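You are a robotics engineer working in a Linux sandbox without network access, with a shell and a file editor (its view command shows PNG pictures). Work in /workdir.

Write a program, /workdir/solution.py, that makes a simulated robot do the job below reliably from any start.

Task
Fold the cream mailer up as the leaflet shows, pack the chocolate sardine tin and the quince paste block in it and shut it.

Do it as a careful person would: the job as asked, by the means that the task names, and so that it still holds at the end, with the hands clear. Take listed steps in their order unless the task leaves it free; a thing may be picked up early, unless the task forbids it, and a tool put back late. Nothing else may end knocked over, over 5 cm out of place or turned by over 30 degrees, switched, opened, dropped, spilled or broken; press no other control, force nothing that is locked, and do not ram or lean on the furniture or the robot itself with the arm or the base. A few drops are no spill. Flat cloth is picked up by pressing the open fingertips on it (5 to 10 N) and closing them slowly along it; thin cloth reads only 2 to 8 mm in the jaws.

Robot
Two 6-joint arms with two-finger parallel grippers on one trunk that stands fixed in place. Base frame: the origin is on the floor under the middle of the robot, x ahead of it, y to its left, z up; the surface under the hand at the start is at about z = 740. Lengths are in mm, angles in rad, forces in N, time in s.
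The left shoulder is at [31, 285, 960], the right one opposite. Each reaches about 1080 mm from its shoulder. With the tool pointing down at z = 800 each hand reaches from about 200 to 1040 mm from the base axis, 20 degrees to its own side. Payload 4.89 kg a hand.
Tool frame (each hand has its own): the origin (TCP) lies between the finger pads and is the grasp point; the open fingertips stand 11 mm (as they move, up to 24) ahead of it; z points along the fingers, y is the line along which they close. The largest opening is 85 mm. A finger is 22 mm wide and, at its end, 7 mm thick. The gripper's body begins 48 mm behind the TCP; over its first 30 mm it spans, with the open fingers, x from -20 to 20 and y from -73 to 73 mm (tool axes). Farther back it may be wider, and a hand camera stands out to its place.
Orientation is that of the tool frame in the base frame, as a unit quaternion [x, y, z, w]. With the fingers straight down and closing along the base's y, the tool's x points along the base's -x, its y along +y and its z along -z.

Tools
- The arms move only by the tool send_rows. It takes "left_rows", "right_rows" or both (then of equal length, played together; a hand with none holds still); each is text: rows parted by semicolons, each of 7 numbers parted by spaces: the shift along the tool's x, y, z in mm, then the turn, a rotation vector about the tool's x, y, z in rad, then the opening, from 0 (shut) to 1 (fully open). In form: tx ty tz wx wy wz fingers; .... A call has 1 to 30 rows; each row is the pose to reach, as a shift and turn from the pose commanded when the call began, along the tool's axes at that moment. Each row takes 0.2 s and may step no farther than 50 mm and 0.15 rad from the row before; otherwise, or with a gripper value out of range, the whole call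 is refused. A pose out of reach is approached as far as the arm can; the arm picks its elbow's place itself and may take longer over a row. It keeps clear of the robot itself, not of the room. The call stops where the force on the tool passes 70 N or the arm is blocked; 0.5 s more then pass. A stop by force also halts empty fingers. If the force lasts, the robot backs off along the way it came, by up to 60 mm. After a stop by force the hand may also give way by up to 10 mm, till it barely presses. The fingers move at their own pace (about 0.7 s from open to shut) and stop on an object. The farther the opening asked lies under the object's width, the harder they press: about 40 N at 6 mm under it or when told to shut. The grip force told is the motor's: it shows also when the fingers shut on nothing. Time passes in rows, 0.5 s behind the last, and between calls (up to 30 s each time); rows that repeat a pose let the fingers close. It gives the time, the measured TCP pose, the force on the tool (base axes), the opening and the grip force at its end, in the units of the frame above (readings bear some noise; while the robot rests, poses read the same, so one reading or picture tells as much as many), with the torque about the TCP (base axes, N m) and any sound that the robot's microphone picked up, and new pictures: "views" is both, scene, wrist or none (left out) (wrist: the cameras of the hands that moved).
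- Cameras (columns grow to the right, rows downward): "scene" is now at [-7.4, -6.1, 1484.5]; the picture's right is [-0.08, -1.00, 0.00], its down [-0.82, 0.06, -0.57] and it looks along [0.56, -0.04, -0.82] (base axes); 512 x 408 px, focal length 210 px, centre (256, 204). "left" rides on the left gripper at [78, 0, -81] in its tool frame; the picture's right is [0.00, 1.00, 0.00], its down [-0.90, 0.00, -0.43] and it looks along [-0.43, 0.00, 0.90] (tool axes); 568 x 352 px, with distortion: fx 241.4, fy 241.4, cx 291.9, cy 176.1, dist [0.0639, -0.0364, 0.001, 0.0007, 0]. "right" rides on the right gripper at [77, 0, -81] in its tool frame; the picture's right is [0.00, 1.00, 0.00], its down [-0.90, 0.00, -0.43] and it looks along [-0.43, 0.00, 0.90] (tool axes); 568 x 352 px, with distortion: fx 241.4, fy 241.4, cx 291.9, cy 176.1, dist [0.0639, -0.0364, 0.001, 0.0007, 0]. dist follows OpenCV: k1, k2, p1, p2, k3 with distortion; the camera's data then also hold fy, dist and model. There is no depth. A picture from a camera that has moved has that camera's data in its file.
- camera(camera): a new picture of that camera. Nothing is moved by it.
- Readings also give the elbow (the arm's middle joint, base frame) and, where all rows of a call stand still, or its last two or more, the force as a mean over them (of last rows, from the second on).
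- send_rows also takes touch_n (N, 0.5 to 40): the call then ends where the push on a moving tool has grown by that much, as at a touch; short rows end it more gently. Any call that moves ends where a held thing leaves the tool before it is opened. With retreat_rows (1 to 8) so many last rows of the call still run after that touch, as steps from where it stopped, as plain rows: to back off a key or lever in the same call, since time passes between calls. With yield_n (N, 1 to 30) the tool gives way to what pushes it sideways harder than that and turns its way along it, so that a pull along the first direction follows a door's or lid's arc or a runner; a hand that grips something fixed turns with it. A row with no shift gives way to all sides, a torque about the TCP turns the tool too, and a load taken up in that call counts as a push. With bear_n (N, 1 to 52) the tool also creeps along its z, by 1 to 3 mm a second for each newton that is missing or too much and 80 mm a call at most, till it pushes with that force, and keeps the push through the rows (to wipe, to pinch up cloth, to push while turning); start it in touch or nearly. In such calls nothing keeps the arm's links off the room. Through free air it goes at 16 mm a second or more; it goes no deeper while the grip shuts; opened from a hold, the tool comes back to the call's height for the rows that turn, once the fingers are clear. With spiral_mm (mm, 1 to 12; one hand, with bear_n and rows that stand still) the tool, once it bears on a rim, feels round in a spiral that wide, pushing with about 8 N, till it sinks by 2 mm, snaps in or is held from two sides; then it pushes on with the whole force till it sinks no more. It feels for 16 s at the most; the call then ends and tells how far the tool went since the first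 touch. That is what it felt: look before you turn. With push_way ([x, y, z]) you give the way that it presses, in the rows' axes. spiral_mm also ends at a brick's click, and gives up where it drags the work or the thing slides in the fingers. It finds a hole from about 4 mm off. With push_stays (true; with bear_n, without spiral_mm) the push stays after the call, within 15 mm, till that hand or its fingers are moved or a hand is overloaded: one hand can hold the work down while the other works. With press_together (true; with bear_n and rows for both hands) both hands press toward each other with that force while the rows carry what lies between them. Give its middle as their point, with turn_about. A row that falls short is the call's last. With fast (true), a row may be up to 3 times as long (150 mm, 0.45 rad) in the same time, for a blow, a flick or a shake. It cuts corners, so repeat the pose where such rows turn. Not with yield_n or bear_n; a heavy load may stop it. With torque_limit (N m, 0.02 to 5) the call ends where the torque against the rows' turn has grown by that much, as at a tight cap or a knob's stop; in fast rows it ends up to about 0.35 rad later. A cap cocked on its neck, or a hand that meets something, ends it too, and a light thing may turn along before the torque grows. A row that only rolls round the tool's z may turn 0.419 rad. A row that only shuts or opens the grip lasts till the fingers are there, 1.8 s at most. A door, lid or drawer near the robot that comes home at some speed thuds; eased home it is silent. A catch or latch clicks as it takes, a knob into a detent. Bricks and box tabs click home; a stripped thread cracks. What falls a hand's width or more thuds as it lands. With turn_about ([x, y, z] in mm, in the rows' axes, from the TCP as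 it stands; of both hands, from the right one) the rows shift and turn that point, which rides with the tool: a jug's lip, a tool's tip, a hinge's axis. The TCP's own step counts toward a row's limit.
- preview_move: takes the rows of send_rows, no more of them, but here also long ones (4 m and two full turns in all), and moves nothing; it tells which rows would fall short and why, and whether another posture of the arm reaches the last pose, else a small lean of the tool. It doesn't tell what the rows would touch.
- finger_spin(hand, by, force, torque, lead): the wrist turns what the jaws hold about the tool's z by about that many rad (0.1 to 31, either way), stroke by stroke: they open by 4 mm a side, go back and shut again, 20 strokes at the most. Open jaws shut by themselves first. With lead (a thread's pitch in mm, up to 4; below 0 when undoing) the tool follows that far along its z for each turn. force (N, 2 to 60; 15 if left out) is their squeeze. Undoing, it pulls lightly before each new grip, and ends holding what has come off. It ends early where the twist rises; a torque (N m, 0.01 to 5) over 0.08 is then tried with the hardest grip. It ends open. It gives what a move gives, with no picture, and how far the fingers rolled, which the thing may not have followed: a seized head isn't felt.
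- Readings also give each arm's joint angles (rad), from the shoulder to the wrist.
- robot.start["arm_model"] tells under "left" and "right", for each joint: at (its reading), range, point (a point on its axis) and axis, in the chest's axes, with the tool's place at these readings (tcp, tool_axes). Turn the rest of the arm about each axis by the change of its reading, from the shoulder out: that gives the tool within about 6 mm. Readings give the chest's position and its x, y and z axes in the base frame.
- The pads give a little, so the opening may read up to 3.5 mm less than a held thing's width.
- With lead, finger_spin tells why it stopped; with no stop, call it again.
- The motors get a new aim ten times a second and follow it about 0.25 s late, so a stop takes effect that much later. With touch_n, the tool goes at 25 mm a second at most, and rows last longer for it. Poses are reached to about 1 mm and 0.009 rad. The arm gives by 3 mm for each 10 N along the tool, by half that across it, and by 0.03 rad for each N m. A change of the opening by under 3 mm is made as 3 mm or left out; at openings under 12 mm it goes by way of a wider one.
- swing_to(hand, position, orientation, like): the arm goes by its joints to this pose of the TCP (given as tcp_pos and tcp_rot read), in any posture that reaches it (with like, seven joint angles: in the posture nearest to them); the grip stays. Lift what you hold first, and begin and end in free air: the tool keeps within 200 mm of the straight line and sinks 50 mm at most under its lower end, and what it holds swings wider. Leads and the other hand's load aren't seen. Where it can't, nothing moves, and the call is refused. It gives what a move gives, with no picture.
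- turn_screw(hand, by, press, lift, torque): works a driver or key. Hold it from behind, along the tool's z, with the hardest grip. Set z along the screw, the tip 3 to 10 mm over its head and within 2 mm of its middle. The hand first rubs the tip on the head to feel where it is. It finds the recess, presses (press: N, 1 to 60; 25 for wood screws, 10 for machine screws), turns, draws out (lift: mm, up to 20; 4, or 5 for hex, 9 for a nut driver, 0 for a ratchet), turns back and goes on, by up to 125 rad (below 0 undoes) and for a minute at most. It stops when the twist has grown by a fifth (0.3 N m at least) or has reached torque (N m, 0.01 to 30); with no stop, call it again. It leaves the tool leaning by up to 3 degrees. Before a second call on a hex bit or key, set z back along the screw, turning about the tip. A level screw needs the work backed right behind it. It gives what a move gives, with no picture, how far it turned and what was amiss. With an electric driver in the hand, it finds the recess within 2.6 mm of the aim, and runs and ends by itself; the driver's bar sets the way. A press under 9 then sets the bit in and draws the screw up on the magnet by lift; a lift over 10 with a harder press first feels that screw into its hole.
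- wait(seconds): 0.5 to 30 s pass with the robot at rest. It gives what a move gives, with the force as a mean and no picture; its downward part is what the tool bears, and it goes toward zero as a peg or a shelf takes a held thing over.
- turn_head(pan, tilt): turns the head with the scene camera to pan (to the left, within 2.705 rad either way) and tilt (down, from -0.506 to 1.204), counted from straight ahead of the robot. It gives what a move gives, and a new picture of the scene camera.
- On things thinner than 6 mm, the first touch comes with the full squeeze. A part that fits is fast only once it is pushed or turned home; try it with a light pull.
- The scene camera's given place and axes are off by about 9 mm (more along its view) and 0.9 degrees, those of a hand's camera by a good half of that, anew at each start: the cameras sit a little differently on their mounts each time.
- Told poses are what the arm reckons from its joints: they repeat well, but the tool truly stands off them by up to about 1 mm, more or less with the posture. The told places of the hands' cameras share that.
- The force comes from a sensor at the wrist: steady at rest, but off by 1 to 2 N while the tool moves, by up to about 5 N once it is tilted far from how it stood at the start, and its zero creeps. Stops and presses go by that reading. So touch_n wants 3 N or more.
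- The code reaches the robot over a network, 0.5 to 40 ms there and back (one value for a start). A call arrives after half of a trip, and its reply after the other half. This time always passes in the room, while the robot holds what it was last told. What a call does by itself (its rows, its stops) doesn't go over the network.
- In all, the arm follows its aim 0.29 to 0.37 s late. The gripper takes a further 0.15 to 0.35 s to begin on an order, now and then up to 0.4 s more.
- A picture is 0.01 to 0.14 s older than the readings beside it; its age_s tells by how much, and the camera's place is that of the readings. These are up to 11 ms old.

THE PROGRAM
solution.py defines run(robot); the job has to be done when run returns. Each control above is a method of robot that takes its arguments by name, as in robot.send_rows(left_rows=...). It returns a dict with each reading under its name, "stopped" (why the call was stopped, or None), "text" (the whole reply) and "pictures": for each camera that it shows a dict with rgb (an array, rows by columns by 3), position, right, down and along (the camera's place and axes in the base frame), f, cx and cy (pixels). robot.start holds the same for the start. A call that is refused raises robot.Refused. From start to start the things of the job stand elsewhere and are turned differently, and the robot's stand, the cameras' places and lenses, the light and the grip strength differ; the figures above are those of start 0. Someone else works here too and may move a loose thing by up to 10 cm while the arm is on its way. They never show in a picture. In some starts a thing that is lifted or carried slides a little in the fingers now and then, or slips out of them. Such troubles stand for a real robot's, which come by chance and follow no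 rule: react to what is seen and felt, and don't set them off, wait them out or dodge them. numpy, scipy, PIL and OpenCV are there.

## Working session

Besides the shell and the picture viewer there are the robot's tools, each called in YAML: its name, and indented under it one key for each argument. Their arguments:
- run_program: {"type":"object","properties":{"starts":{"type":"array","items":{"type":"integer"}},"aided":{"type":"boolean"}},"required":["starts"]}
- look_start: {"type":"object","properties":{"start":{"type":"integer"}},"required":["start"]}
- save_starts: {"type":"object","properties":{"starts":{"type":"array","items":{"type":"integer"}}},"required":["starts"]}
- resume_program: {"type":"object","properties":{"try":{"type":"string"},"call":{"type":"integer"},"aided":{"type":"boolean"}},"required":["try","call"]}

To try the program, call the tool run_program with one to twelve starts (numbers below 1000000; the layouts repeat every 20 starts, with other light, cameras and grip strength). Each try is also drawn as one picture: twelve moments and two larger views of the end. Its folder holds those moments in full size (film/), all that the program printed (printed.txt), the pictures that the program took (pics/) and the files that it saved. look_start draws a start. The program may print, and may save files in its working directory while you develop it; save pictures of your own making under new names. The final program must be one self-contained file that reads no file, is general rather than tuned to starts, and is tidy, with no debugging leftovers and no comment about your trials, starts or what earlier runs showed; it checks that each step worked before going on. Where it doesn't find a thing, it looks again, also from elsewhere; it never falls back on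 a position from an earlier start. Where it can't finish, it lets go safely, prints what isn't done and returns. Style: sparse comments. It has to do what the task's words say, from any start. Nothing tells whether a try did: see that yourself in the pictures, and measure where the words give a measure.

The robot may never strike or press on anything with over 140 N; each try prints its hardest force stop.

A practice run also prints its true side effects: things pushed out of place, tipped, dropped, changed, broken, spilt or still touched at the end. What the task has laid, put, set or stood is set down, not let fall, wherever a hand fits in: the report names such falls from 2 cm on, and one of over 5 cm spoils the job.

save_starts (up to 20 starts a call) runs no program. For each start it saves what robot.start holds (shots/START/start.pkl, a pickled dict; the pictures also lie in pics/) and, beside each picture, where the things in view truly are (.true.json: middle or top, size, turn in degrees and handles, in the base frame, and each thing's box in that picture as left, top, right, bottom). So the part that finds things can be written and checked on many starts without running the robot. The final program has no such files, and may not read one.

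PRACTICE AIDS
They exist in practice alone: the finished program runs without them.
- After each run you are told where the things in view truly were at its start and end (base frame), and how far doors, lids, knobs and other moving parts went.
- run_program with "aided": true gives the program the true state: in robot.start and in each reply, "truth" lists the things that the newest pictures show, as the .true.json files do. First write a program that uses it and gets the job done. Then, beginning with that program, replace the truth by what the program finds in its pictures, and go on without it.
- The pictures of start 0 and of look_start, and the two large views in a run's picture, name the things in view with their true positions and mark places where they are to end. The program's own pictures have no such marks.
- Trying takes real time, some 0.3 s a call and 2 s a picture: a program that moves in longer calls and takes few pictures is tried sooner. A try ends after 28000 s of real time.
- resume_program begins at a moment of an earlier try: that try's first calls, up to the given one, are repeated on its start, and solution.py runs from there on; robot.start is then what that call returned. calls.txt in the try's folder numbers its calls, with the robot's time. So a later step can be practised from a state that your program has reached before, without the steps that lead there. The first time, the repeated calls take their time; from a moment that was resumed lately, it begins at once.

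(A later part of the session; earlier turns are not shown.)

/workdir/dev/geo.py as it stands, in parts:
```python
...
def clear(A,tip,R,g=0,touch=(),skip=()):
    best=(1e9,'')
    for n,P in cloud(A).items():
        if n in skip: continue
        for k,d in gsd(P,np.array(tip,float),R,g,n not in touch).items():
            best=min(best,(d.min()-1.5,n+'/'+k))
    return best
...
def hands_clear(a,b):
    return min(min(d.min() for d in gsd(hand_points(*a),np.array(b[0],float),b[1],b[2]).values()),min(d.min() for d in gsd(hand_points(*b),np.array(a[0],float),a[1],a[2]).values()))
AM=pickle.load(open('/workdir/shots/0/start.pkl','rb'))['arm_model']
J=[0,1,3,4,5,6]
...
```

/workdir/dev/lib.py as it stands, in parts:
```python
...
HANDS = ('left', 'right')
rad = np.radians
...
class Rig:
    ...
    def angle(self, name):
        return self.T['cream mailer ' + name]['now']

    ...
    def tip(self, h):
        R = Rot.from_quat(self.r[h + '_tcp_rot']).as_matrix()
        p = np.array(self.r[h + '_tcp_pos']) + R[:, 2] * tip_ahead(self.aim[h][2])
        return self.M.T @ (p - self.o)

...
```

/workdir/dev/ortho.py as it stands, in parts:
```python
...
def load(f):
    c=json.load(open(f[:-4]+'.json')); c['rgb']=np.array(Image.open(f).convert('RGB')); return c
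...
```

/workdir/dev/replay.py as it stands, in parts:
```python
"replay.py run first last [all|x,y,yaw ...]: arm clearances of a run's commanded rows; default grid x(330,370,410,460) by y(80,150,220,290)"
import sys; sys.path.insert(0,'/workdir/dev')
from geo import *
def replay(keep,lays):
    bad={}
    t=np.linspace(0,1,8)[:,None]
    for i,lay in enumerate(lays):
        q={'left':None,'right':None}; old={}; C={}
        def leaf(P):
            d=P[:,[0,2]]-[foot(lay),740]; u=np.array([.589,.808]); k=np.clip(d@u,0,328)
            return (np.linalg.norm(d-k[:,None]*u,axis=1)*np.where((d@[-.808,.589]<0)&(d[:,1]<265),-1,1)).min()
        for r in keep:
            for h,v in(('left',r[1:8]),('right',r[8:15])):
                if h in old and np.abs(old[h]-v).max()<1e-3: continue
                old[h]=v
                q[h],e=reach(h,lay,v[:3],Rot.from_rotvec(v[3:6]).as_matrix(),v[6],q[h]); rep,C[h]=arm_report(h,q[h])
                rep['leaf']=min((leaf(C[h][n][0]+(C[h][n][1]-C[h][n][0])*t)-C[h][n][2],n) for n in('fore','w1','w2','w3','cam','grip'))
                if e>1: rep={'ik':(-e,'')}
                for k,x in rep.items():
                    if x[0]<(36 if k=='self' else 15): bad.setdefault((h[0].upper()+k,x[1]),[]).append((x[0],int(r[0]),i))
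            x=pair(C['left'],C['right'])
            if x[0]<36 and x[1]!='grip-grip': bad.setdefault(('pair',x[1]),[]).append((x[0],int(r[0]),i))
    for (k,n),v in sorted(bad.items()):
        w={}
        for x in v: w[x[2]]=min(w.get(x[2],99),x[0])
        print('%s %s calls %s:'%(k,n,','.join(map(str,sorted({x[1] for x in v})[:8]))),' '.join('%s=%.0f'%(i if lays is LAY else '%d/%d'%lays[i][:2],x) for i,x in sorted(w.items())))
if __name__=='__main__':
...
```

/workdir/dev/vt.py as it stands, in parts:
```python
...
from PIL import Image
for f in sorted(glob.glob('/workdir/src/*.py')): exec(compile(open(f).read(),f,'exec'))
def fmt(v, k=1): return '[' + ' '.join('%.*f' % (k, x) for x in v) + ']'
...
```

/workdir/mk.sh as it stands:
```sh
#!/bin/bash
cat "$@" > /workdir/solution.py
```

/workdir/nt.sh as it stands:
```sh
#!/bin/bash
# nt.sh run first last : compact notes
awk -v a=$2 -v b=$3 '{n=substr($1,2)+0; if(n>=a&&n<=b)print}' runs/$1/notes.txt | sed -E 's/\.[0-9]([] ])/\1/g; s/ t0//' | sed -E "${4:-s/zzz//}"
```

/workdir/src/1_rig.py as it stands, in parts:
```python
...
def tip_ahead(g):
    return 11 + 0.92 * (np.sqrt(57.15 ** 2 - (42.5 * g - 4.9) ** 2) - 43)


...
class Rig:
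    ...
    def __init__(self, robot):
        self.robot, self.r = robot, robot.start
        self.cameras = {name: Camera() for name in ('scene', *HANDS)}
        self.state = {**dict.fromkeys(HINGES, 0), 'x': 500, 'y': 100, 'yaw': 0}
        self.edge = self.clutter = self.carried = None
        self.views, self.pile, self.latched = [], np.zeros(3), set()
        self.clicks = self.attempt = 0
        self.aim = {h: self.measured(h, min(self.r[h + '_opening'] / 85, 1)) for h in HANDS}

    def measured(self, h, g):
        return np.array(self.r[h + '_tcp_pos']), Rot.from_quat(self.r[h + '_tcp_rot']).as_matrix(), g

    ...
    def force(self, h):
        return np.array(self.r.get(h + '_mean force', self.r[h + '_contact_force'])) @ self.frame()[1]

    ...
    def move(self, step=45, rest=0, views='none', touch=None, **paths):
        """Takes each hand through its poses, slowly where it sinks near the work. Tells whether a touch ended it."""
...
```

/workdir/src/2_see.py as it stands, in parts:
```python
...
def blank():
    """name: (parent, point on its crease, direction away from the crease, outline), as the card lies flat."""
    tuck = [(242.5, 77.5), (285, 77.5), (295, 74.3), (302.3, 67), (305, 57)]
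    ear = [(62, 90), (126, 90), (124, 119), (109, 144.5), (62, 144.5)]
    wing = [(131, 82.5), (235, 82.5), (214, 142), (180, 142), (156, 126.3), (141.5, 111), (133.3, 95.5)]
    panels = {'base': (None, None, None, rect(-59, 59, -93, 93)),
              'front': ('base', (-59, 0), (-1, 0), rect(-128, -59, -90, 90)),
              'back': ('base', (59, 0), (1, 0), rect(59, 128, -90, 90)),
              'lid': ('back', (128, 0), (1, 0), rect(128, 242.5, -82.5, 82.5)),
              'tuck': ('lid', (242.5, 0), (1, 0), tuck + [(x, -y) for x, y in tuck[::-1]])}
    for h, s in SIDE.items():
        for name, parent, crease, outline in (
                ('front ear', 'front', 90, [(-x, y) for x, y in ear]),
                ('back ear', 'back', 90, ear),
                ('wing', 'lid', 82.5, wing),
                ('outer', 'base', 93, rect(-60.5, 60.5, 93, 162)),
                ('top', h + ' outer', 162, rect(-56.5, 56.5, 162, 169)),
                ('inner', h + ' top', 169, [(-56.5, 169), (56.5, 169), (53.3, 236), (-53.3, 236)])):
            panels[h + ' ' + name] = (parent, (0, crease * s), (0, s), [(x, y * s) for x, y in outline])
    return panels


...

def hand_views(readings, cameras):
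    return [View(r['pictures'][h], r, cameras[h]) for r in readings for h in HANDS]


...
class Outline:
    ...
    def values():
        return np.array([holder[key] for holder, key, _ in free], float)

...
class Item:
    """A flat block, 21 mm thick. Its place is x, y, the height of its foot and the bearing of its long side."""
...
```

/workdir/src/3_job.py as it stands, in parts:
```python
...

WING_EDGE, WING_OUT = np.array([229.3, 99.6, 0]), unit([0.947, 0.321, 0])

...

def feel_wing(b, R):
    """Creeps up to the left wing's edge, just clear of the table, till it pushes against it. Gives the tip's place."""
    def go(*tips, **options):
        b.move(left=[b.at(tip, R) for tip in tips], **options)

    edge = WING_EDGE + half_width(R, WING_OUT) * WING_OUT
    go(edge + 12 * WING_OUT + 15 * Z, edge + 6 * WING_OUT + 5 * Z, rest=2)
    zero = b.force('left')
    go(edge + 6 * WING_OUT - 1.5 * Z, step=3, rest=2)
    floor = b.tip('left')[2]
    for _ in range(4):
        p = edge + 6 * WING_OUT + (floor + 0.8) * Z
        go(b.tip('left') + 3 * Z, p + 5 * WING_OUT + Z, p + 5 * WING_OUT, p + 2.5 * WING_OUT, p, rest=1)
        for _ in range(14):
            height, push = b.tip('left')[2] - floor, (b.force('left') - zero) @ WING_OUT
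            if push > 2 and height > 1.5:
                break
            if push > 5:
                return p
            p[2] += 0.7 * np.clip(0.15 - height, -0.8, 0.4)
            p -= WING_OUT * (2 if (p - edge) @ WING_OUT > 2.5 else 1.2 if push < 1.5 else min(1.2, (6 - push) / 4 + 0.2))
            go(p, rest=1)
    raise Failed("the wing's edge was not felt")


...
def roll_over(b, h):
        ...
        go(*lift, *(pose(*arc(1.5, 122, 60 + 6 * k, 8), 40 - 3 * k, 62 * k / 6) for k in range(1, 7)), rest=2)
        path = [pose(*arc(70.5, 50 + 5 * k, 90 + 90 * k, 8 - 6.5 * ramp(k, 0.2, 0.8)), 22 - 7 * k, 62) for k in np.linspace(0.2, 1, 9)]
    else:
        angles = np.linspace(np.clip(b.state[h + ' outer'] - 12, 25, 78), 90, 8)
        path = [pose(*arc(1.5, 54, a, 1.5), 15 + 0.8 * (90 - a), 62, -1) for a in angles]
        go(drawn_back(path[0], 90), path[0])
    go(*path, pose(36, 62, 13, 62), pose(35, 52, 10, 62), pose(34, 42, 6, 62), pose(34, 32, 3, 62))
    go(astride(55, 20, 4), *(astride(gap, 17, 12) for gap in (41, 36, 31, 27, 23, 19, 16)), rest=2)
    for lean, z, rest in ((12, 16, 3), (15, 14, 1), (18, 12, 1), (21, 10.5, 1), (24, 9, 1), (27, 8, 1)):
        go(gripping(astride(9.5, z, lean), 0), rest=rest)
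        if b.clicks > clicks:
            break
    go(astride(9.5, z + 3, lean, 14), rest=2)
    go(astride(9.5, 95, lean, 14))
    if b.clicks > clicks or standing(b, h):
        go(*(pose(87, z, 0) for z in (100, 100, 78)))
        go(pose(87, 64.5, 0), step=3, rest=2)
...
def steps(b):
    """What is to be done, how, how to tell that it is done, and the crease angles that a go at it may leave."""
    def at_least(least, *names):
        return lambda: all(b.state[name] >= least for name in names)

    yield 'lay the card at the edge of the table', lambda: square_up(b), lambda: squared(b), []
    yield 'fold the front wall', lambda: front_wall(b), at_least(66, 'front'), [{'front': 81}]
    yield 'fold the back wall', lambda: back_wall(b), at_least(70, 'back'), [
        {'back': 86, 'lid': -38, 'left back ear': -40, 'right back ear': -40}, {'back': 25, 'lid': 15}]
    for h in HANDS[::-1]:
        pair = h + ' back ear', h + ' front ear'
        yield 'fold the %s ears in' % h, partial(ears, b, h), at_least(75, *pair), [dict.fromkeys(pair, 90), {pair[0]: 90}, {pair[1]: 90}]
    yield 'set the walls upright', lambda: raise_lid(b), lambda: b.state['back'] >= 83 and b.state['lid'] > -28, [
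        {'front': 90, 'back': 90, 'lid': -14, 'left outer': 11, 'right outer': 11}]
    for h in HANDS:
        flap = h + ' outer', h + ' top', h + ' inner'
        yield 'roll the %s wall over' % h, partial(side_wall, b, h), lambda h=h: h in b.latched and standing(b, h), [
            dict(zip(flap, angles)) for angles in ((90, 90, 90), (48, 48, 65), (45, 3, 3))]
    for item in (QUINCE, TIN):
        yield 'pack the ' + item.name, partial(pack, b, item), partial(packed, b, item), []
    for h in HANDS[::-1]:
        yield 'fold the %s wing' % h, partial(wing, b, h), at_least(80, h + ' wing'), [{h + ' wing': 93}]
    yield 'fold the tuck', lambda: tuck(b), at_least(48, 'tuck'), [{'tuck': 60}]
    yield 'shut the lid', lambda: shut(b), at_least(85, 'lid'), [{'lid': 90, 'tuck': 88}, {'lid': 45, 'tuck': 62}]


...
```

```bash
cd /workdir && cat > dev/hook.py <<'EOF'


# ---- development only
import pickle, time, sys
RESUME = globals().get('RESUME')
NAMES = {'front': 'front wall', 'back': 'back wall', 'lid': 'lid', 'tuck': 'tuck flap'}
for _h in HANDS:
    NAMES.update({_h + ' front ear': _h + ' front ear', _h + ' back ear': _h + ' back ear', _h + ' wing': _h + ' lid wing', _h + ' outer': _h + ' outer wall', _h + ' top': _h + ' wall top', _h + ' inner': _h + ' inner wall'})
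PIVOT = {'front wall': (-59, 0), 'back wall': (59, 0), 'left outer wall': (0, 93), 'right outer wall': (0, -93)}
DEV = dict(n=0, T={}, fresh=set(), k=0, t0=time.time(), notes=open('notes.txt', 'w'), matches=[])


def fmt(v, k=1):
    return '[' + ' '.join('%.*f' % (k, x) for x in v) + ']'


def short(k):
    return ''.join(w[0] for w in k.split()) if ' ' in k and 'wing' not in k else k.replace('left ', 'l').replace('right ', 'r')


def truth():
    T = DEV['T']
    if 'cream mailer' not in T:
        return None
    m = T['cream mailer']
    a, p = [(0, 0)], [m['centre'][:2]]
    for n, q in PIVOT.items():
        if 'cream mailer ' + n in DEV['fresh']:
            a.append(q); p.append(T['cream mailer ' + n]['pivot'][:2])
    a, p = np.array(a, float) @ [1, 1j], np.array(p) @ [1, 1j]
    w = ((p - p.mean()) * np.conj(a - a.mean())).sum() + 8000 * np.exp(1j * rad(m['yaw'] + 90))
    o = p.mean() - w / abs(w) * a.mean()
    return {**{k: T.get('cream mailer ' + v, {}).get('now', 0) for k, v in NAMES.items()}, 'x': o.real, 'y': o.imag, 'yaw': np.degrees(np.angle(w))}


def note(r):
    DEV['fresh'] = {t['name'] for t in r.get('truth') or []}
    DEV['T'].update({t['name']: t for t in r.get('truth') or []})


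_call, _look, _locate, _survey, _let_go, _calibrate, _run, _steps, _find = Rig.call, look, locate, survey, let_go, calibrate, run, steps, Item.find


def call(b, control, **k):
    _call(b, control, **k)
    DEV['n'] += 1
    note(b.r)
    f, T = sys._getframe(1), truth()
    while f.f_code.co_name in ('move', 'wait', 'go'):
        f = f.f_back
    line = '#%d %.0fs %s:%d ' % (DEV['n'], b.r['time'], f.f_code.co_name, f.f_lineno)
    line += ' '.join('%s%s w%.0f F%s' % (h[0].upper(), fmt(b.tip(h)), b.r[h + '_opening'], fmt(b.force(h), 0)) for h in HANDS if h + '_rows' in k)
    if T:
        line += ' M%s t%.0f ' % (fmt([T[q] - b.state[q] for q in PLACE]), DEV['T']['cream mailer']['tilt']) + ' '.join('%s=%.0f' % (short(q), T[q]) for q in HINGES if abs(T[q] - b.state[q]) > 4)
    line += ''.join(' | ' + l[:90] for l in b.r['text'].split('\n') if 'heard' in l or 'stopped' in l or 'reach' in l)
    print(line, file=DEV['notes'], flush=True)


def report(b, tag):
    DEV['k'] += 1
    T = truth()
    pickle.dump(dict(tag=tag, n=DEV['n'], r=dict(b.r), T=dict(DEV['T']), truth=T, rig={k: v for k, v in vars(b).items() if k not in ('robot', 'r', 'views', 'carried')},
                     mounts={h: (c.mount, c.cream) for h, c in b.cameras.items()}, outcomes=DEV.get('outcomes'), before=DEV.get('before')) | {'rig': {k: v for k, v in vars(b).items() if k not in ('robot', 'r', 'views', 'carried', 'cameras')}}, open('look_%02d.pkl' % DEV['k'], 'wb'))
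    keys = [k for k in HINGES if abs(b.state[k] - (DEV.get('before') or b.state)[k]) > 4]
    line = 'L%d #%d %.0fs %s m%s ' % (DEV['k'], DEV['n'], b.r['time'], tag, fmt(DEV['matches'][-4:], 2)) + ' '.join('%s=%.0f' % (short(k), b.state[k]) for k in keys)
    if T:
        line += ' err' + fmt([b.state[k] - T[k] for k in PLACE]) + ' '.join('%s%+.0f' % (short(k), b.state[k] - T[k]) for k in HINGES if abs(b.state[k] - T[k]) > 5)
    print(line); print(line, file=DEV['notes'], flush=True)
    DEV['matches'] = []


def look(b, outcomes):
    DEV['outcomes'], DEV['before'] = outcomes, dict(b.state)
    try:
        _look(b, outcomes)
    finally:
        report(b, DEV.get('step', ''))


def locate(views, guess, loose, reach):
    r = _locate(views, guess, loose, reach)
    if DEV.get('views') is not views:
        DEV['views'], DEV['best'] = views, -1e9
        DEV['matches'].append(0)
    if r[0] > DEV['best']:
        DEV['best'], DEV['matches'][-1] = r[0], r[1]
    return r


def calibrate(*a):
    DEV['matches'].append(_calibrate(*a))
    return DEV['matches'][-1]


def let_go(b):
    print('#%d failed: %s' % (DEV['n'], str(sys.exc_info()[1])[:110]))
    _let_go(b)


def survey(b):
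    note(b.r)
    if RESUME:
        d = pickle.load(open(RESUME[0], 'rb'))
        vars(b).update(d['rig'])
        for h, (mount, cream) in d['mounts'].items():
            b.cameras[h].mount, b.cameras[h].cream = mount, cream
        b.views, DEV['n'] = hand_views([d['r']], b.cameras), d['n']
        return
    _survey(b)
    report(b, 'survey %s edge %.0f/%.1f' % (fmt([b.state[k] for k in PLACE], 0), b.edge[0][0], b.edge[1]))


def steps(b):
    def named(what, act):
        DEV['step'] = '-'.join(w for w in what.split()[:4] if w != 'the')
        act()
    all_steps = [(what, partial(named, what, act), done, outcomes) for what, act, done, outcomes in _steps(b)]
    return all_steps[RESUME[1]:RESUME[2]] if RESUME else all_steps[:globals().get('UNTIL')]


def find(item, view, z):
    p = _find(item, view, z)
    t = DEV['T'].get(item.name)
    print('  find', item.name[:6], None if p is None else fmt(p), fmt(t['centre']) + ' %.0f' % t['yaw'] if t else '', file=DEV['notes'], flush=True)
    return p


def run(robot):
    _run(robot)
    print('real %.0f' % (time.time() - DEV['t0']))


Rig.call, Item.find = call, find
EOF
cat > dev/dry.py <<'EOF'
"dry.py [first last]: run the steps on a mock robot (no physics); arm clearances on the canonical layouts, hand-to-card clearances on the ways in and out"
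import sys, glob, pickle; sys.path.insert(0,'/workdir/dev')
import numpy as np
from scipy.spatial.transform import Rotation as Rot
import replay, g6, geo
ns={}
for f in sorted(glob.glob('/workdir/src/*.py')): exec(compile(open(f).read(),f,'exec'),ns)
O=np.array([400,150,740.]); rows=[]; marks={}
class Mock:
    Refused=KeyError
    def __init__(s): s.start=dict(pickle.load(open('/workdir/shots/0/start.pkl','rb'))); s.r=s.start; s.n=0; s.g={'left':1,'right':1}
    def send_rows(s,**k):
        s.n+=1; f=sys._getframe(3)
        while f.f_code.co_name in('move','go'): f=f.f_back
        marks[s.n]='%s:%d'%(f.f_code.co_name,f.f_lineno)
        r0=s.r; s.r=dict(s.r,stopped=None,text=''); V={h:[np.array(x.split(),float) for x in k[h+'_rows'].split(';')] for h in('left','right') if h+'_rows' in k}
        for i in range(len(next(iter(V.values())))):
            for h in V:
                v=V[h][i]; R=Rot.from_quat(r0[h+'_tcp_rot']); s.g[h]=v[6]
                if i: assert np.linalg.norm(v[:3]-V[h][i-1][:3])<50
                s.r[h+'_tcp_pos']=np.array(r0[h+'_tcp_pos'])+R.apply(v[:3]); s.r[h+'_tcp_rot']=(R*Rot.from_rotvec(v[3:6])).as_quat(); s.r[h+'_opening']=85*v[6]+(3 if v[6]<.1 else 6 if v[6]<.65 else 0)
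            row=[s.n]
            for h in('left','right'):
                R=Rot.from_quat(s.r[h+'_tcp_rot']); tip=s.r[h+'_tcp_pos']+R.as_matrix()[:,2]*geo.tip_ahead(s.g[h])-O
                row+=[*tip,*R.as_rotvec(),s.g[h]]
            rows.append(np.array(row)); s.r['time']+=.2
        s.r['time']+=.5
        return s.r
    def wait(s,seconds): s.r=dict(s.r,time=s.r['time']+seconds); return s.r
m=Mock(); b=ns['Rig'](m); b.state.update(x=400,y=150); b.edge=(np.array([310,150,740.]),0); b.clutter=np.zeros((0,3))
ns['Rig'].force=lambda b,h:np.array([0,0,max(0,(72 if b.tip(h)[1]>90 else 3)-b.tip(h)[2])*2.7])
ns['feel_wing']=lambda b,R:ns['WING_EDGE']+6.5*ns['WING_OUT']
ns['adjust']=lambda *a:1; ns['hand_views']=lambda *a:[]; ns['Rig'].view=lambda *a:None
def find(item,view,z): return None if z>800 else np.array([450,-230,748,-123.])
ns['Item'].find=find
def look(): b.move(**{h:ns['lookout'](b,h) for h in('left','right')},rest=2)
look(); S=list(ns['steps'](b)); first,last=map(int,sys.argv[1:3]) if sys.argv[1:] else (0,99)
GN={'front':'front','back':'back','lid':'lid','tuck':'tuck'}
for h,n in(('left','L'),('right','R')): GN.update({h+' front ear':'fe'+n,h+' back ear':'be'+n,h+' wing':'wing'+n,h+' outer':'out'+n,h+' top':'top'+n,h+' inner':'in'+n})
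def thin(R):
    keep=[]
    for r in R:
        if not keep or np.abs((r-keep[-1])[1:]*np.tile([1,1,1,200,200,200,0],2)).max()>22: keep.append(r)
    return keep
for i,(what,act,done,outcomes) in enumerate(S):
    del rows[:]; t0=m.r['time']; A0={GN[k]:b.state[k] for k in GN}; n0=m.n
    act(); b.state.update(x=400,y=150,yaw=0); look()
    if outcomes: b.state.update(outcomes[0])
    if 'wall over' in what: b.latched.add(what.split()[2])
    A1={GN[k]:b.state[k] for k in GN}
    if not first<=i<=last: continue
    print('==',i,what,'%.0f s'%(m.r['time']-t0))
    for A,calls in((A0,(n0+1,n0+2)),(A1,(m.n-1,m.n))):
        for c in calls:
            w=[(geo.clear(A,r[k:k+3],Rot.from_rotvec(r[k+3:k+6]).as_matrix(),r[k+6]),'LR'[k>1],r[k:k+3].round()) for r in rows if r[0]==c for k in(1,8) if r[k+2]<290]
            if w and min(w,key=lambda x:x[0])[0][0]<15: print('  card',marks[c],min(w,key=lambda x:x[0]))
    keep=thin(rows)
    w=min(((geo.hands_clear(*[(r[k:k+3],Rot.from_rotvec(r[k+3:k+6]).as_matrix(),r[k+6]) for k in(1,8)]),marks[r[0]]) for r in keep))
    if w[0]<30: print('  hands %.0f %s'%w)
    replay.replay(keep,g6.CANON,marks)
print('total %.0f s'%m.r['time'])
EOF
sed -i 's/^def replay(keep,lays):/def replay(keep,lays,marks=None):/; s/join(map(str,sorted({x\[1\] for x in v})\[:8\]))/join(str(marks[c]) if marks else str(c) for c in sorted({x[1] for x in v})[:5])/' dev/replay.py
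time python3 dev/dry.py
```

```text
== 0 lay the card at the edge of the table 15 s
  card square_up:186 ((np.float64(6.766551600229404), 'beR/pad'), 'R', array([  80., -158.,    5.]))
  card square_up:201 ((np.float64(-2.3025584549197298), 'outR/pad'), 'R', array([  68., -154.,    1.]))
== 1 fold the front wall 34 s
  card press:80 ((np.float64(3.693069526148122), 'front/pad'), 'R', array([-144.,  -38.,   -4.]))
  card release:101 ((np.float64(-6.346258141660222), 'base/pad'), 'L', array([ 22.,   5., -11.]))
== 2 fold the back wall 42 s
  card press:80 ((np.float64(4.817457719264359), 'front/body'), 'R', array([-15.,  20.,  14.]))
  card press:83 ((np.float64(-5.664950397927228), 'front/body'), 'R', array([-15.,  20.,  -5.]))
  card release:101 ((np.float64(-7.285780807599743), 'front/body'), 'R', array([-15.,  20., -10.]))
  hands 19 back_wall:286
== 3 fold the right ears in 42 s
  card press:80 ((np.float64(7.657136447844875), 'base/pad'), 'L', array([-0., 35., 14.]))
  card press:83 ((np.float64(-5.33711928942709), 'base/pad'), 'L', array([-0., 35., -5.]))
  card release:101 ((np.float64(-6.842006292202517), 'base/pad'), 'L', array([ -0.,  35., -12.]))
== 4 fold the left ears in 39 s
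  card pinch:106 ((np.float64(-1.5270161916701022), 'front/pad'), 'R', array([-64., -25.,  35.]))
  card take_front:128 ((np.float64(-7.99620417161822), 'front/pad'), 'R', array([-60., -25.,  30.]))
  card unpinch:114 ((np.float64(4.744644819009003), 'front/pad'), 'R', array([-59., -40.,  74.]))
== 5 set the walls upright 36 s
  card pinch:106 ((np.float64(-1.527013874987206), 'front/pad'), 'R', array([-64., -25.,  35.]))
  card take_front:128 ((np.float64(-7.436453265594114), 'front/pad'), 'R', array([-61., -25.,  35.]))
== 6 roll the left wall over 30 s
  card pinch:106 ((np.float64(-1.5285575309496866), 'front/pad'), 'R', array([-59., -25.,  36.]))
  card take_front:128 ((np.float64(-2.7717270317771163), 'front/link'), 'R', array([-58., -25.,  31.]))
  hands 20 roll_over:408
pair w2-w3 calls roll_over:408,roll_over:412: 367/231=28 361/219=29 342/135=33 351/104=33 381/80=33 446/290=19 453/276=21 455/184=30
== 7 roll the right wall over 32 s
  card press:80 ((np.float64(11.258850950325048), 'outL/pad'), 'L', array([-5., 98., 82.]))
  card release:101 ((np.float64(-4.470802263470036), 'outL/pad'), 'L', array([-5., 98., 64.]))
== 8 pack the quince paste block 26 s
== 9 pack the chocolate sardine tin 24 s
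  card pack:513 ((np.float64(8.325538510222954), 'front/pad'), 'R', array([-5.,  0., 69.]))
== 10 fold the right wing 21 s
  card pinch:106 ((np.float64(-1.520837743755636), 'tuck/pad'), 'L', array([ 94.,  30., 210.]))
  card take_tuck:538 ((np.float64(-1.5218060935300013), 'tuck/link'), 'L', array([ 93.,  30., 208.]))
== 11 fold the left wing 21 s
  card pinch:106 ((np.float64(-1.5267917392237926), 'tuck/pad'), 'R', array([ 94., -30., 210.]))
  card take_tuck:538 ((np.float64(-1.5266217216655882), 'tuck/pad'), 'R', array([ 93., -30., 208.]))
== 12 fold the tuck 23 s
  card pinch:106 ((np.float64(-1.5342171804785738), 'tuck/pad'), 'R', array([ 94., -30., 210.]))
  card take_tuck:538 ((np.float64(-1.5340471629203698), 'tuck/pad'), 'R', array([ 93., -30., 206.]))
  card release:101 ((np.float64(-4.457700438126295), 'outL/pad'), 'L', array([-5., 98., 64.]))
== 13 shut the lid 40 s
  card press:80 ((np.float64(11.247914725966844), 'outL/pad'), 'L', array([-5., 98., 82.]))
  card press:83 ((np.float64(-4.157624494461718), 'outL/pad'), 'L', array([-5., 98., 65.]))
  card release:101 ((np.float64(-4.457700438126288), 'outL/pad'), 'L', array([-5., 98., 64.]))
total 427 s
real	0m26.174s
user	0m26.038s
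sys	0m0.082s
```

```bash
cd /workdir && sed -i 's/(24, 9, 1), (27, 8, 1))/(24, 9, 1))/' src/3_job.py && python3 dev/dry.py 6 6 && ./mk.sh src/*.py dev/hook.py && python3 -c "import ast;ast.parse(open('/workdir/solution.py').read())" && wc solution.py
```

```text
== 6 roll the left wall over 29 s
  card pinch:106 ((np.float64(-1.5285575309496866), 'front/pad'), 'R', array([-59., -25.,  36.]))
  card take_front:128 ((np.float64(-2.7717270317771163), 'front/link'), 'R', array([-58., -25.,  31.]))
  hands 20 roll_over:408
pair w2-w3 calls roll_over:408: 367/231=28 361/219=29 342/135=33 351/104=33 381/80=33 446/290=19 453/276=21 455/184=30
total 425 s
 1292  8034 56927 solution.py
```

run_program:
  starts: [13,6]
  aided: true

```text
start 13: the program ran to its end; ended at 650 s after 239 calls; force stops 0; side effects: none; picture: runs/048_start13/film.png
truly, at the start (base frame, mm): cream mailer middle [391.0, 104.0, 741.0], turned -90.0 degrees; chocolate sardine tin middle [390.0, -251.0, 758.0], turned -11.0 degrees; cream mailer inside top [395.0, 104.0, 743.0], turned -90.0 degrees; quince paste block middle [380.0, -344.0, 758.0], turned -4.0 degrees; cream mailer lid middle [576.0, 104.0, 741.0], turned to -0.0 degrees (shut 90.0, open 0.0); order board middle [385.0, -297.0, 744.0], turned -7.0 degrees; cream mailer back wall middle [485.0, 104.0, 741.0], turned to -0.0 degrees (shut 90.0, open 0.0); cream mailer right lid wing middle [576.0, -4.0, 741.0], turned to 0.0 degrees (shut 90.0, open 0.0); cream mailer tuck flap middle [665.0, 103.0, 741.0], turned to -0.0 degrees (shut 90.0, open 0.0); cream mailer right back ear middle [483.0, -12.0, 741.0], turned to 0.0 degrees (shut 90.0, open 0.0); cream mailer left lid wing middle [577.0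, 211.0, 741.0], turned to 0.0 degrees (shut 90.0, open 0.0); leaflet middle [811.0, 83.0, 873.0], turned -91.0 degrees; cream mailer left back ear middle [484.0, 220.0, 741.0], turned to 0.0 degrees (shut 90.0, open 0.0); cream mailer right outer wall middle [390.0, -24.0, 741.0], turned to -0.0 degrees (shut 90.0, open 0.0); cream mailer left outer wall middle [391.0, 232.0, 741.0], turned to -0.0 degrees (shut 90.0, open 0.0); cream mailer right wall top middle [390.0, -62.0, 741.0], turned to 0.0 degrees (shut 90.0, open 0.0)
truly, at the end (base frame, mm): cream mailer left wall top middle [337.0, 192.0, 810.0], turned to 93.0 degrees (shut 90.0, open 0.0); cream mailer right wall top middle [339.0, 12.0, 811.0], turned to 86.1 degrees (shut 90.0, open 0.0); cream mailer left lid wing middle [337.0, 182.0, 788.0], turned to 94.4 degrees (shut 90.0, open 0.0); cream mailer right lid wing middle [338.0, 21.0, 788.0], turned to 92.0 degrees (shut 90.0, open 0.0); cream mailer lid middle [339.0, 102.0, 814.0], turned to 86.4 degrees (shut 90.0, open 0.0); cream mailer left outer wall middle [337.0, 196.0, 776.0], turned to 89.6 degrees (shut 90.0, open 0.0); cream mailer right outer wall middle [339.0, 9.0, 776.0], turned to 89.6 degrees (shut 90.0, open 0.0); cream mailer right inner wall middle [338.0, 16.0, 777.0], turned to 93.3 degrees (shut 90.0, open 0.0); cream mailer tuck flap middle [282.0, 102.0, 786.0], turned to 93.0 degrees (shut 90.0, open 0.0); cream mailer back wall middle [397.0, 102.0, 776.0], turned to 90.2 degrees (shut 90.0, open 0.0); cream mailer front wall middle [279.0, 102.0, 776.0], turned to 89.9 degrees (shut 90.0, open 0.0); order board middle [385.0, -297.0, 744.0], turned -7.0 degrees
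truly, parts that move: cream mailer lid turns from 90 (shut) to 0 (open) degrees: -0 at the start, -70.1 to 86.4 on the way, 86.4 at the end; cream mailer back wall turns from 90 (shut) to 0 (open) degrees: -0 at the start, -0 to 159.7 on the way, 90.2 at the end; cream mailer right lid wing turns from 90 (shut) to 0 (open) degrees: 0 at the start, 0 to 158.1 on the way, 92 at the end; cream mailer tuck flap turns from 90 (shut) to 0 (open) degrees: -0 at the start, -0.2 to 117.2 on the way, 93 at the end; cream mailer right back ear turns from 90 (shut) to 0 (open) degrees: 0 at the start, -73.3 to 155.4 on the way, 89.5 at the end; cream mailer left lid wing turns from 90 (shut) to 0 (open) degrees: 0 at the start, 0 to 162 on the way, 94.4 at the end; cream mailer left back ear turns from 90 (shut) to 0 (open) degrees: 0 at the start, -73.3 to 153.1 on the way, 89.5 at the end; cream mailer right outer wall turns from 90 (shut) to 0 (open) degrees: -0 at the start, -0 to 90.4 on the way, 89.6 at the end
L1 #3 11s survey [391 104 -0] edge 232/-0.5 m[0.77]  err[0.2 -0.7 -0.1]
L2 #11 32s lay-card-at m[0.77]  err[-0.1 -1.0 -0.2]
L3 #27 66s fold-front-wall m[0.76] front=81 err[-0.2 -0.8 0.0]
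L4 #54 132s fold-back-wall m[0.75] back=86 lid=-37 lbe=-40 rbe=-41 err[-0.1 -0.7 0.1]
L5 #69 182s fold-right-ears m[0.75] front=71 back=82 rfe=90 rbe=91 err[-0.0 -0.5 0.0]
L6 #85 233s fold-left-ears m[0.74] front=82 back=74 lfe=95 lbe=90 err[0.4 -0.7 0.2]
L7 #101 282s set-walls-upright m[0.73] back=93 lid=-12 lo=12 ro=13 err[-0.2 -0.3 -0.4]
L8 #118 324s roll-left-wall m[0.60] lo=89 lt=96 li=90 err[0.3 -1.1 -0.2]front-9 lfe+5
#126 failed: stopped in row 10 (right hand): the held thing left the tool; the commanded pose is now the measured one
L9 #134 370s roll-right-wall m[0.51 0.53] ro=90 rt=47 ri=28 err[0.2 -1.4 0.1]front-9 rt-22 ri-81
L10 #153 421s roll-right-wall m[0.51 0.49 0.56] rt=94 ri=90 err[0.6 -1.0 -0.1]front-9 rt+8
L11 #166 459s pack-quince-paste m[0.54 0.54]  err[0.6 -1.3 0.1]front-9 rt+8
L12 #180 492s pack-chocolate-sardine m[0.52 0.48 0.54]  err[0.4 -1.3 -0.1]front-9 rt+8
L13 #191 522s fold-right-wing m[0.54 0.56] rwing=94 err[0.3 -0.9 0.2]front-9 rt+8
L14 #203 556s fold-left-wing m[0.49 0.51 0.51] lwing=93 err[7.8 -1.3 0.1]front-9 rt+8
L15 #216 590s fold-tuck m[0.55 0.55] tuck=61 err[8.2 -1.1 0.1]front-9 lfe+5 rt+8
#229 failed: stopped in row 3 (right hand): the held thing left the tool; the commanded pose is now the measured one
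L16 #239 650s shut-lid m[0.50 0.53 0.50 0.50] lid=87 tuck=75 err[11.1 -0.6 0.2]front-8 tuck-18 lfe+5 rt+8
real 1261

start 6: the program ran to its end; ended at 463 s after 162 calls; force stops 0; side effects: none; picture: runs/048_start6/film.png
truly, at the start (base frame, mm): cream mailer middle [435.0, 224.0, 741.0], turned -100.0 degrees; chocolate sardine tin middle [487.0, -194.0, 758.0], turned 34.0 degrees; cream mailer inside top [439.0, 223.0, 743.0], turned -100.0 degrees; quince paste block middle [545.0, -268.0, 758.0], turned 41.0 degrees; cream mailer left lid wing middle [637.0, 297.0, 741.0], turned to 0.0 degrees (shut 90.0, open 0.0); cream mailer left back ear middle [547.0, 322.0, 741.0], turned to 0.0 degrees (shut 90.0, open 0.0); cream mailer left inner wall middle [471.0, 423.0, 741.0], turned to 0.0 degrees (shut 90.0, open 0.0); cream mailer left wall top middle [465.0, 387.0, 741.0], turned to 0.0 degrees (shut 90.0, open 0.0); cream mailer lid middle [618.0, 191.0, 741.0], turned to -0.0 degrees (shut 90.0, open 0.0); cream mailer left outer wall middle [458.0, 350.0, 741.0], turned to -0.0 degrees (shut 90.0, open 0.0); cream mailer back wall middle [527.0, 207.0, 741.0], turned to -0.0 degrees (shut 90.0, open 0.0); cream mailer tuck flap middle [705.0, 175.0, 741.0], turned to -0.0 degrees (shut 90.0, open 0.0); order board middle [516.0, -231.0, 744.0], turned 38.0 degrees; leaflet middle [867.0, 178.0, 873.0], turned -90.0 degrees; cream mailer left front ear middle [365.0, 354.0, 741.0], turned to -0.0 degrees (shut 90.0, open 0.0); cream mailer right lid wing middle [599.0, 85.0, 741.0], turned to 0.0 degrees (shut 90.0, open 0.0)
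truly, at the end (base frame, mm): cream mailer middle [388.0, 222.0, 741.0], turned -91.0 degrees; chocolate sardine tin middle [487.0, -194.0, 758.0], turned 34.0 degrees; cream mailer inside top [392.0, 222.0, 743.0], turned -91.0 degrees; quince paste block middle [545.0, -268.0, 758.0], turned 41.0 degrees; cream mailer tuck flap middle [477.0, 220.0, 953.0], turned to -0.0 degrees (shut 90.0, open 0.0); cream mailer left lid wing middle [460.0, 328.0, 867.0], turned to 1.3 degrees (shut 90.0, open 0.0); cream mailer right lid wing middle [457.0, 113.0, 867.0], turned to -0.0 degrees (shut 90.0, open 0.0); cream mailer lid middle [458.0, 221.0, 867.0], turned to -12.6 degrees (shut 90.0, open 0.0); cream mailer left wall top middle [389.0, 312.0, 810.0], turned to 90.5 degrees (shut 90.0, open 0.0); cream mailer right wall top middle [386.0, 132.0, 811.0], turned to 86.5 degrees (shut 90.0, open 0.0); cream mailer left outer wall middle [389.0, 315.0, 776.0], turned to 89.6 degrees (shut 90.0, open 0.0); cream mailer right outer wall middle [386.0, 128.0, 776.0], turned to 89.6 degrees (shut 90.0, open 0.0); cream mailer left inner wall middle [389.0, 308.0, 776.0], turned to 88.9 degrees (shut 90.0, open 0.0); cream mailer right inner wall middle [386.0, 136.0, 777.0], turned to 92.9 degrees (shut 90.0, open 0.0); cream mailer front wall middle [329.0, 223.0, 776.0], turned to 90.7 degrees (shut 90.0, open 0.0); cream mailer back wall middle [447.0, 221.0, 776.0], turned to 90.5 degrees (shut 90.0, open 0.0)
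truly, parts that move: cream mailer left lid wing turns from 90 (shut) to 0 (open) degrees: 0 at the start, 0 to 9.9 on the way, 1.3 at the end; cream mailer left back ear turns from 90 (shut) to 0 (open) degrees: 0 at the start, -73 to 152.9 on the way, 89.5 at the end; cream mailer left inner wall turns from 90 (shut) to 0 (open) degrees: 0 at the start, 0 to 108.9 on the way, 88.9 at the end; cream mailer left wall top turns from 90 (shut) to 0 (open) degrees: 0 at the start, 0 to 99.1 on the way, 90.5 at the end; cream mailer lid turns from 90 (shut) to 0 (open) degrees: -0 at the start, -69.1 to 42.3 on the way, -12.6 at the end; cream mailer left outer wall turns from 90 (shut) to 0 (open) degrees: -0 at the start, -0 to 90.4 on the way, 89.6 at the end; cream mailer back wall turns from 90 (shut) to 0 (open) degrees: -0 at the start, -0 to 159.6 on the way, 90.5 at the end; cream mailer tuck flap turns from 90 (shut) to 0 (open) degrees: -0 at the start, -0 to -0 on the way, -0 at the end
L1 #3 11s survey [435 223 -10] edge 284/-0.5 m[0.75]  err[-0.5 -0.4 -0.1]
L2 #11 31s lay-card-at m[0.76]  err[-0.8 -0.1 -0.1]
L3 #27 66s fold-front-wall m[0.75] front=82 err[-0.7 -0.1 -0.3]
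L4 #50 126s fold-back-wall m[0.74] back=86 lid=-37 lbe=-41 rbe=-40 err[-0.6 -0.1 -0.1]
L5 #65 176s fold-right-ears m[0.73] front=72 back=82 rfe=90 rbe=91 err[-0.2 -0.4 0.1]
L6 #81 228s fold-left-ears m[0.73] front=82 back=73 lfe=94 lbe=90 err[-0.7 -0.0 -0.2]
L7 #97 276s set-walls-upright m[0.73] back=92 lid=-13 lo=14 ro=14 err[-0.2 -0.3 -0.1]
L8 #113 316s roll-left-wall m[0.60] lo=89 lt=100 li=90 err[-0.4 -0.4 -0.1]front-9 lt+10
L9 #132 367s roll-right-wall m[0.55 0.55] ro=89 rt=97 ri=89 err[0.3 -0.2 0.0]front-9 lt+10 rt+11
#136 failed: the quince paste block is not to be seen
L10 #138 389s pack-quince-paste m[0.54 0.55]  err[0.1 0.1 0.0]front-9 lt+10 rt+11
#142 failed: the quince paste block is not to be seen
L11 #144 408s pack-quince-paste m[0.54 0.55]  err[0.1 -0.1 0.0]front-9 lt+10 rt+11
#148 failed: the quince paste block is not to be seen
L12 #150 426s pack-quince-paste m[0.54 0.54]  err[0.3 -0.2 0.0]front-9 lt+10 rt+11
#154 failed: the quince paste block is not to be seen
L13 #156 444s pack-quince-paste m[0.55 0.55]  err[0.0 -0.0 0.0]front-9 lt+10 rt+11
#160 failed: the quince paste block is not to be seen
L14 #162 463s pack-quince-paste m[0.55 0.54]  err[0.2 0.1 0.0]front-9 lt+10 rt+11
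#162 failed: it did not work in five goes
Not done: pack the quince paste block; pack the chocolate sardine tin; fold the right wing; fold the left wing; fold the tuck; shut the lid. (it did not work in five goes)
real 886
```

```bash
cd /workdir && ./nt.sh 048_start13 102 153 | cut -c1-230; ./nt.sh 048_start13 217 239 | cut -c1-230; ls runs/048_start6/pics | sed -n 20,34p
```

```text
#102 290s pinch:614 L[31 222 202] w0 F[-1 1 1] R[-65 -29 47] w3 F[1 -1 1] M[0 0 0] 
#103 292s take_front:636 R[-58 -25 35] w3 F[-2 -2 17] M[0 0 0] front=91
#104 295s roll_over:905 L[0 221 13] w0 F[-1 3 1] M[-0 0 0] front=91
#105 299s roll_over:907 L[0 114 106] w63 F[-1 2 1] M[0 0 -0] front=91 lo=90 lt=8 li=7
#106 302s roll_over:913 L[0 64 31] w63 F[-1 0 2] M[0 0 -0] front=91 lo=90 lt=99 li=26
#107 306s roll_over:914 L[0 89 26] w26 F[-1 -2 6] M[0 -0 -0] front=91 lo=90 lt=74 li=97
#108 308s roll_over:916 L[0 93 21] w17 F[-1 -1 9] M[0 0 -0] front=91 lfe=90 lo=90 lt=70 li=110
#109 309s roll_over:916 L[0 94 21] w18 F[-2 3 10] M[0 0 -0] front=91 lfe=90 lo=90 lt=75 li=105
#110 310s roll_over:916 L[0 94 20] w21 F[-2 4 18] M[0 0 -0] front=91 lfe=90 lo=90 lt=81 li=100 | heard: click, click
#111 312s roll_over:919 L[-0 96 18] w38 F[0 -1 -0] M[0 0 -0] front=91 lfe=90 lo=90 lt=81 li=98
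#112 313s roll_over:920 L[0 95 99] w38 F[0 -1 -0] M[0 0 -0] front=91 lfe=90 lo=90 lt=81 li=98
#113 315s roll_over:922 L[0 86 79] w0 F[-1 0 0] M[0 0 -0] front=91 lfe=90 lo=90 lt=81 li=98
#114 317s roll_over:923 L[0 85 70] w0 F[-4 -0 19] M[0 0 -0] front=91 lfe=90 lo=90 lt=94 li=86
#115 318s roll_over:924 L[-0 86 115] w0 F[-0 0 -0] M[0 0 -0] front=91 lfe=90 lo=90 lt=93 li=86
#116 319s unpinch:621 R[-58 -24 35] w34 F[-0 -0 1] M[-0 0 0] front=90 lfe=90 lo=90 lt=93 li=86
#117 320s unpinch:622 R[-59 -54 110] w34 F[-1 -1 1] M[-0 0 0] front=90 lfe=90 lo=90 lt=93 li=86
#118 324s look:553 L[-10 137 287] w85 F[-1 1 0] R[-10 -138 288] w85 F[-0 -1 1] M[-0 0 0] front=90 lfe=90 lo=90 lt=93 li=86
#119 331s side_wall:934 R[31 -223 202] w0 F[-0 0 2] M[-0 1 0] front=90 lfe=90
#120 334s press:588 L[-5 102 94] w0 F[-0 2 1] M[-0 0 0] front=90 lfe=90
#121 336s press:591 L[-4 97 69] w0 F[-5 2 16] M[-0 0 0] front=90 lfe=90
#122 337s press:595 L[-4 97 69] w0 F[-8 3 34] M[-0 0 0] front=90 lfe=90
#123 341s roll_over:905 R[-0 -222 13] w0 F[0 -1 2] M[-0 0 0] front=90 lfe=90
#124 344s roll_over:907 R[-1 -115 107] w62 F[0 -1 2] M[0 1 0] front=90 lfe=90 ro=90 rt=7 ri=6
#125 348s roll_over:913 R[-0 -65 31] w62 F[0 0 4] M[0 1 0] front=90 lfe=90 ro=90 rt=99 ri=26
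#126 351s roll_over:914 R[-0 -90 25] w24 F[-1 -0 4] M[0 0 -0] front=90 lfe=90 ro=90 rt=69 ri=110 | stopped in row 10 (right hand): the held thing left the tool; the commanded pose is now th
#127 352s let_go:655 L[-4 97 69] w0 F[-1 2 3] M[0 0 -0] front=90 lfe=90 ro=90 rt=69 ri=110
#128 354s let_go:655 L[-4 120 145] w0 F[-1 2 0] M[0 0 -0] front=90 lfe=90 ro=90 rt=69 ri=110
#129 355s let_go:655 L[-4 120 208] w0 F[-0 2 0] M[0 0 0] front=90 lfe=90 ro=90 rt=69 ri=110
#130 356s let_go:655 R[-0 -91 20] w38 F[-0 0 2] M[0 0 0] front=90 lfe=90 ro=90 rt=69 ri=110
#131 358s let_go:655 R[-0 -80 100] w38 F[-0 -1 2] M[0 0 0] front=90 lfe=90 ro=90 rt=69 ri=110
#132 360s let_go:655 R[-0 -80 207] w38 F[-1 0 1] M[0 0 -0] front=90 lfe=90 ro=90 rt=69 ri=110
#133 363s look:553 L[-9 138 287] w85 F[-0 1 -0] R[-10 -138 288] w85 F[-0 0 1] M[0 0 -0] front=90 lfe=90 ro=90 rt=69 ri=110
#134 370s look:553 L[-10 140 359] w85 F[-1 1 1] R[-11 -140 359] w85 F[-1 -0 2] M[-0 1 -0] front=90 lfe=90 ro=90 rt=69 ri=110
#135 377s side_wall:934 R[31 -223 201] w0 F[-0 -1 2] M[-0 1 -0] front=90 lfe=90 rt=69 ri=110
#136 380s press:588 L[-5 103 93] w0 F[-1 2 1] M[-0 1 -0] front=90 lfe=90 rt=69 ri=110
#137 381s press:591 L[-5 97 69] w0 F[-6 3 18] M[-0 1 -0] front=90 lfe=90 rt=69 ri=110
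#138 383s press:595 L[-5 97 69] w0 F[-8 3 31] M[-0 1 -0] front=90 lfe=90 rt=69 ri=110
#139 386s roll_over:912 R[-0 -75 61] w62 F[0 0 2] M[-0 1 -0] front=90 lfe=90 rt=69 ri=109
#140 389s roll_over:913 R[-0 -65 30] w62 F[0 -0 2] M[-0 1 -0] front=90 lfe=90 rt=69 ri=109
#141 391s roll_over:914 R[-0 -89 26] w24 F[-3 3 4] M[-0 1 -0] front=90 lfe=90 rt=73 ri=101
#142 394s roll_over:916 R[-0 -91 20] w16 F[-3 4 7] M[0 1 0] front=90 lfe=90 rt=72 ri=108
#143 395s roll_over:916 R[0 -92 20] w18 F[0 2 8] M[0 1 0] front=90 lfe=90 rt=78 ri=103
#144 396s roll_over:916 R[0 -93 20] w20 F[-1 1 13] M[0 1 0] front=90 lfe=90 rt=80 ri=100 | heard: click, click
#145 397s roll_over:919 R[-0 -96 18] w39 F[-1 -0 1] M[0 1 0] front=90 lfe=90 rt=80 ri=99
#146 398s roll_over:920 R[-0 -96 100] w39 F[-1 -1 1] M[0 1 0] front=90 lfe=90 rt=80 ri=99
#147 400s roll_over:922 R[-0 -87 79] w0 F[0 0 0] M[0 1 0] front=90 lfe=90 rt=80 ri=99
#148 402s roll_over:923 R[-0 -86 71] w0 F[-2 -2 20] M[0 1 0] front=90 lfe=90 rt=87 ri=93
#149 403s roll_over:924 R[-0 -87 115] w0 F[-0 -1 1] M[0 1 0] front=90 lfe=90 rt=86 ri=93
#150 405s release:609 L[-5 128 180] w0 F[-1 2 1] M[0 1 0] front=90 lfe=90 rt=86 ri=93
#151 408s look:553 L[-9 137 287] w85 F[-0 1 0] R[-11 -138 286] w85 F[0 -0 2] M[0 1 0] front=90 lfe=90 rt=86 ri=93
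#152 415s look:553 L[-9 139 359] w85 F[-0 1 1] R[-10 -140 360] w85 F[-1 -1 1] M[-0 0 0] front=90 lfe=90 rt=86 ri=93
#153 421s look:553 L[-10 139 419] w85 F[-1 1 0] R[-11 -140 419] w85 F[-1 -1 1] M[-1 1 -0] front=90 lfe=90 rt=86 ri=93
#217 595s press:588 L[-5 103 94] w0 F[-1 2 0] M[-8 1 -0] front=90 lfe=90 rt=86
#218 597s press:591 L[-5 97 69] w0 F[-4 2 13] M[-8 1 -0] front=90 lfe=90 rt=86
#219 598s press:595 L[-5 97 69] w0 F[-9 3 33] M[-8 1 -0] front=90 lfe=90 rt=86
#220 602s lower_lid:1081 R[126 -24 144] w0 F[0 -0 2] M[-7 1 -0] front=90 lfe=90 rt=86
#221 606s lower_lid:1082 R[-19 -21 118] w0 F[2 0 3] M[-7 1 -0] front=90 lid=60 lfe=90 rt=86
#222 609s lower_lid:1083  M[-7 0 -0] front=90 lid=60 lfe=90 rt=86
#223 611s lower_lid:1084 R[40 -20 240] w0 F[0 -0 1] M[-7 0 -0] front=90 lid=30 lfe=90 rt=86
#224 614s shut:1097 R[25 -14 181] w60 F[-1 0 3] M[-7 0 -0] front=90 lid=30 lfe=90 rt=86
#225 616s shut:1098 R[-21 -15 146] w61 F[-1 0 3] M[-7 0 -0] front=90 lid=37 tuck=68 lfe=90 rt=86
#226 619s shut:1099 R[-19 -16 132] w40 F[-3 0 5] M[-7 0 -0] front=90 lid=46 tuck=117 lfe=90 rt=86
#227 622s shut:1100 R[-36 -15 94] w40 F[-1 -3 4] M[-7 0 -0] front=90 lid=66 tuck=117 lfe=90 rt=86
#228 624s shut:1101 R[-38 -15 99] w40 F[-0 -0 6] M[-7 0 -0] front=90 lid=74 tuck=101 lfe=90 rt=86
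#229 626s shut:1102 R[-42 -15 83] w39 F[-0 0 3] M[-7 0 -0] front=90 lid=86 tuck=93 lfe=90 rt=86 | stopped in row 3 (right hand): the held thing left the tool; the commanded pose is now the
#230 627s let_go:655 L[-4 97 69] w0 F[0 3 2] M[-7 0 -0] front=90 lid=86 tuck=93 lfe=90 rt=86
#231 628s let_go:655 L[-5 121 145] w0 F[-0 1 1] M[-7 0 -0] front=90 lid=86 tuck=93 lfe=90 rt=86
#232 630s let_go:655 L[-4 121 208] w0 F[-1 2 0] M[-7 0 -0] front=90 lid=86 tuck=93 lfe=90 rt=86
#233 632s let_go:655 R[-42 -15 84] w53 F[0 -0 2] M[-7 0 -0] front=90 lid=86 tuck=93 lfe=90 rt=86
#234 634s let_go:655 R[-31 -29 164] w53 F[-1 -0 2] M[-7 0 -0] front=90 lid=86 tuck=93 lfe=90 rt=86
#235 635s let_go:655 R[-31 -29 211] w53 F[-1 0 2] M[-7 0 -0] front=90 lid=86 tuck=93 lfe=90 rt=86
#236 637s look:553 L[-9 138 286] w85 F[-0 1 1] R[-10 -139 291] w85 F[-1 -1 2] M[-7 0 -0] front=90 lid=86 tuck=93 lfe=90 rt=86
#237 641s look:553 L[-10 139 359] w85 F[-1 1 1] R[-10 -141 360] w85 F[-1 -0 2] M[-11 0 -0] front=90 lid=86 tuck=93 lfe=90 rt=86
#238 644s look:553 L[-9 139 419] w85 F[-1 0 0] R[-9 -141 420] w85 F[-1 -1 2] M[-11 0 -0] front=90 lid=86 tuck=93 lfe=90 rt=86
#239 650s look:553 L[-10 139 279] w85 F[0 1 -0] R[-9 -140 280] w85 F[0 0 1] M[-11 0 -0] front=90 lid=86 tuck=93 lfe=90 rt=86
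005_left.png
005_right.json
005_right.png
014_left.json
014_left.png
014_right.json
014_right.png
035_left.json
035_left.png
035_right.json
035_right.png
066_left.json
066_left.png
066_right.json
066_right.png
```

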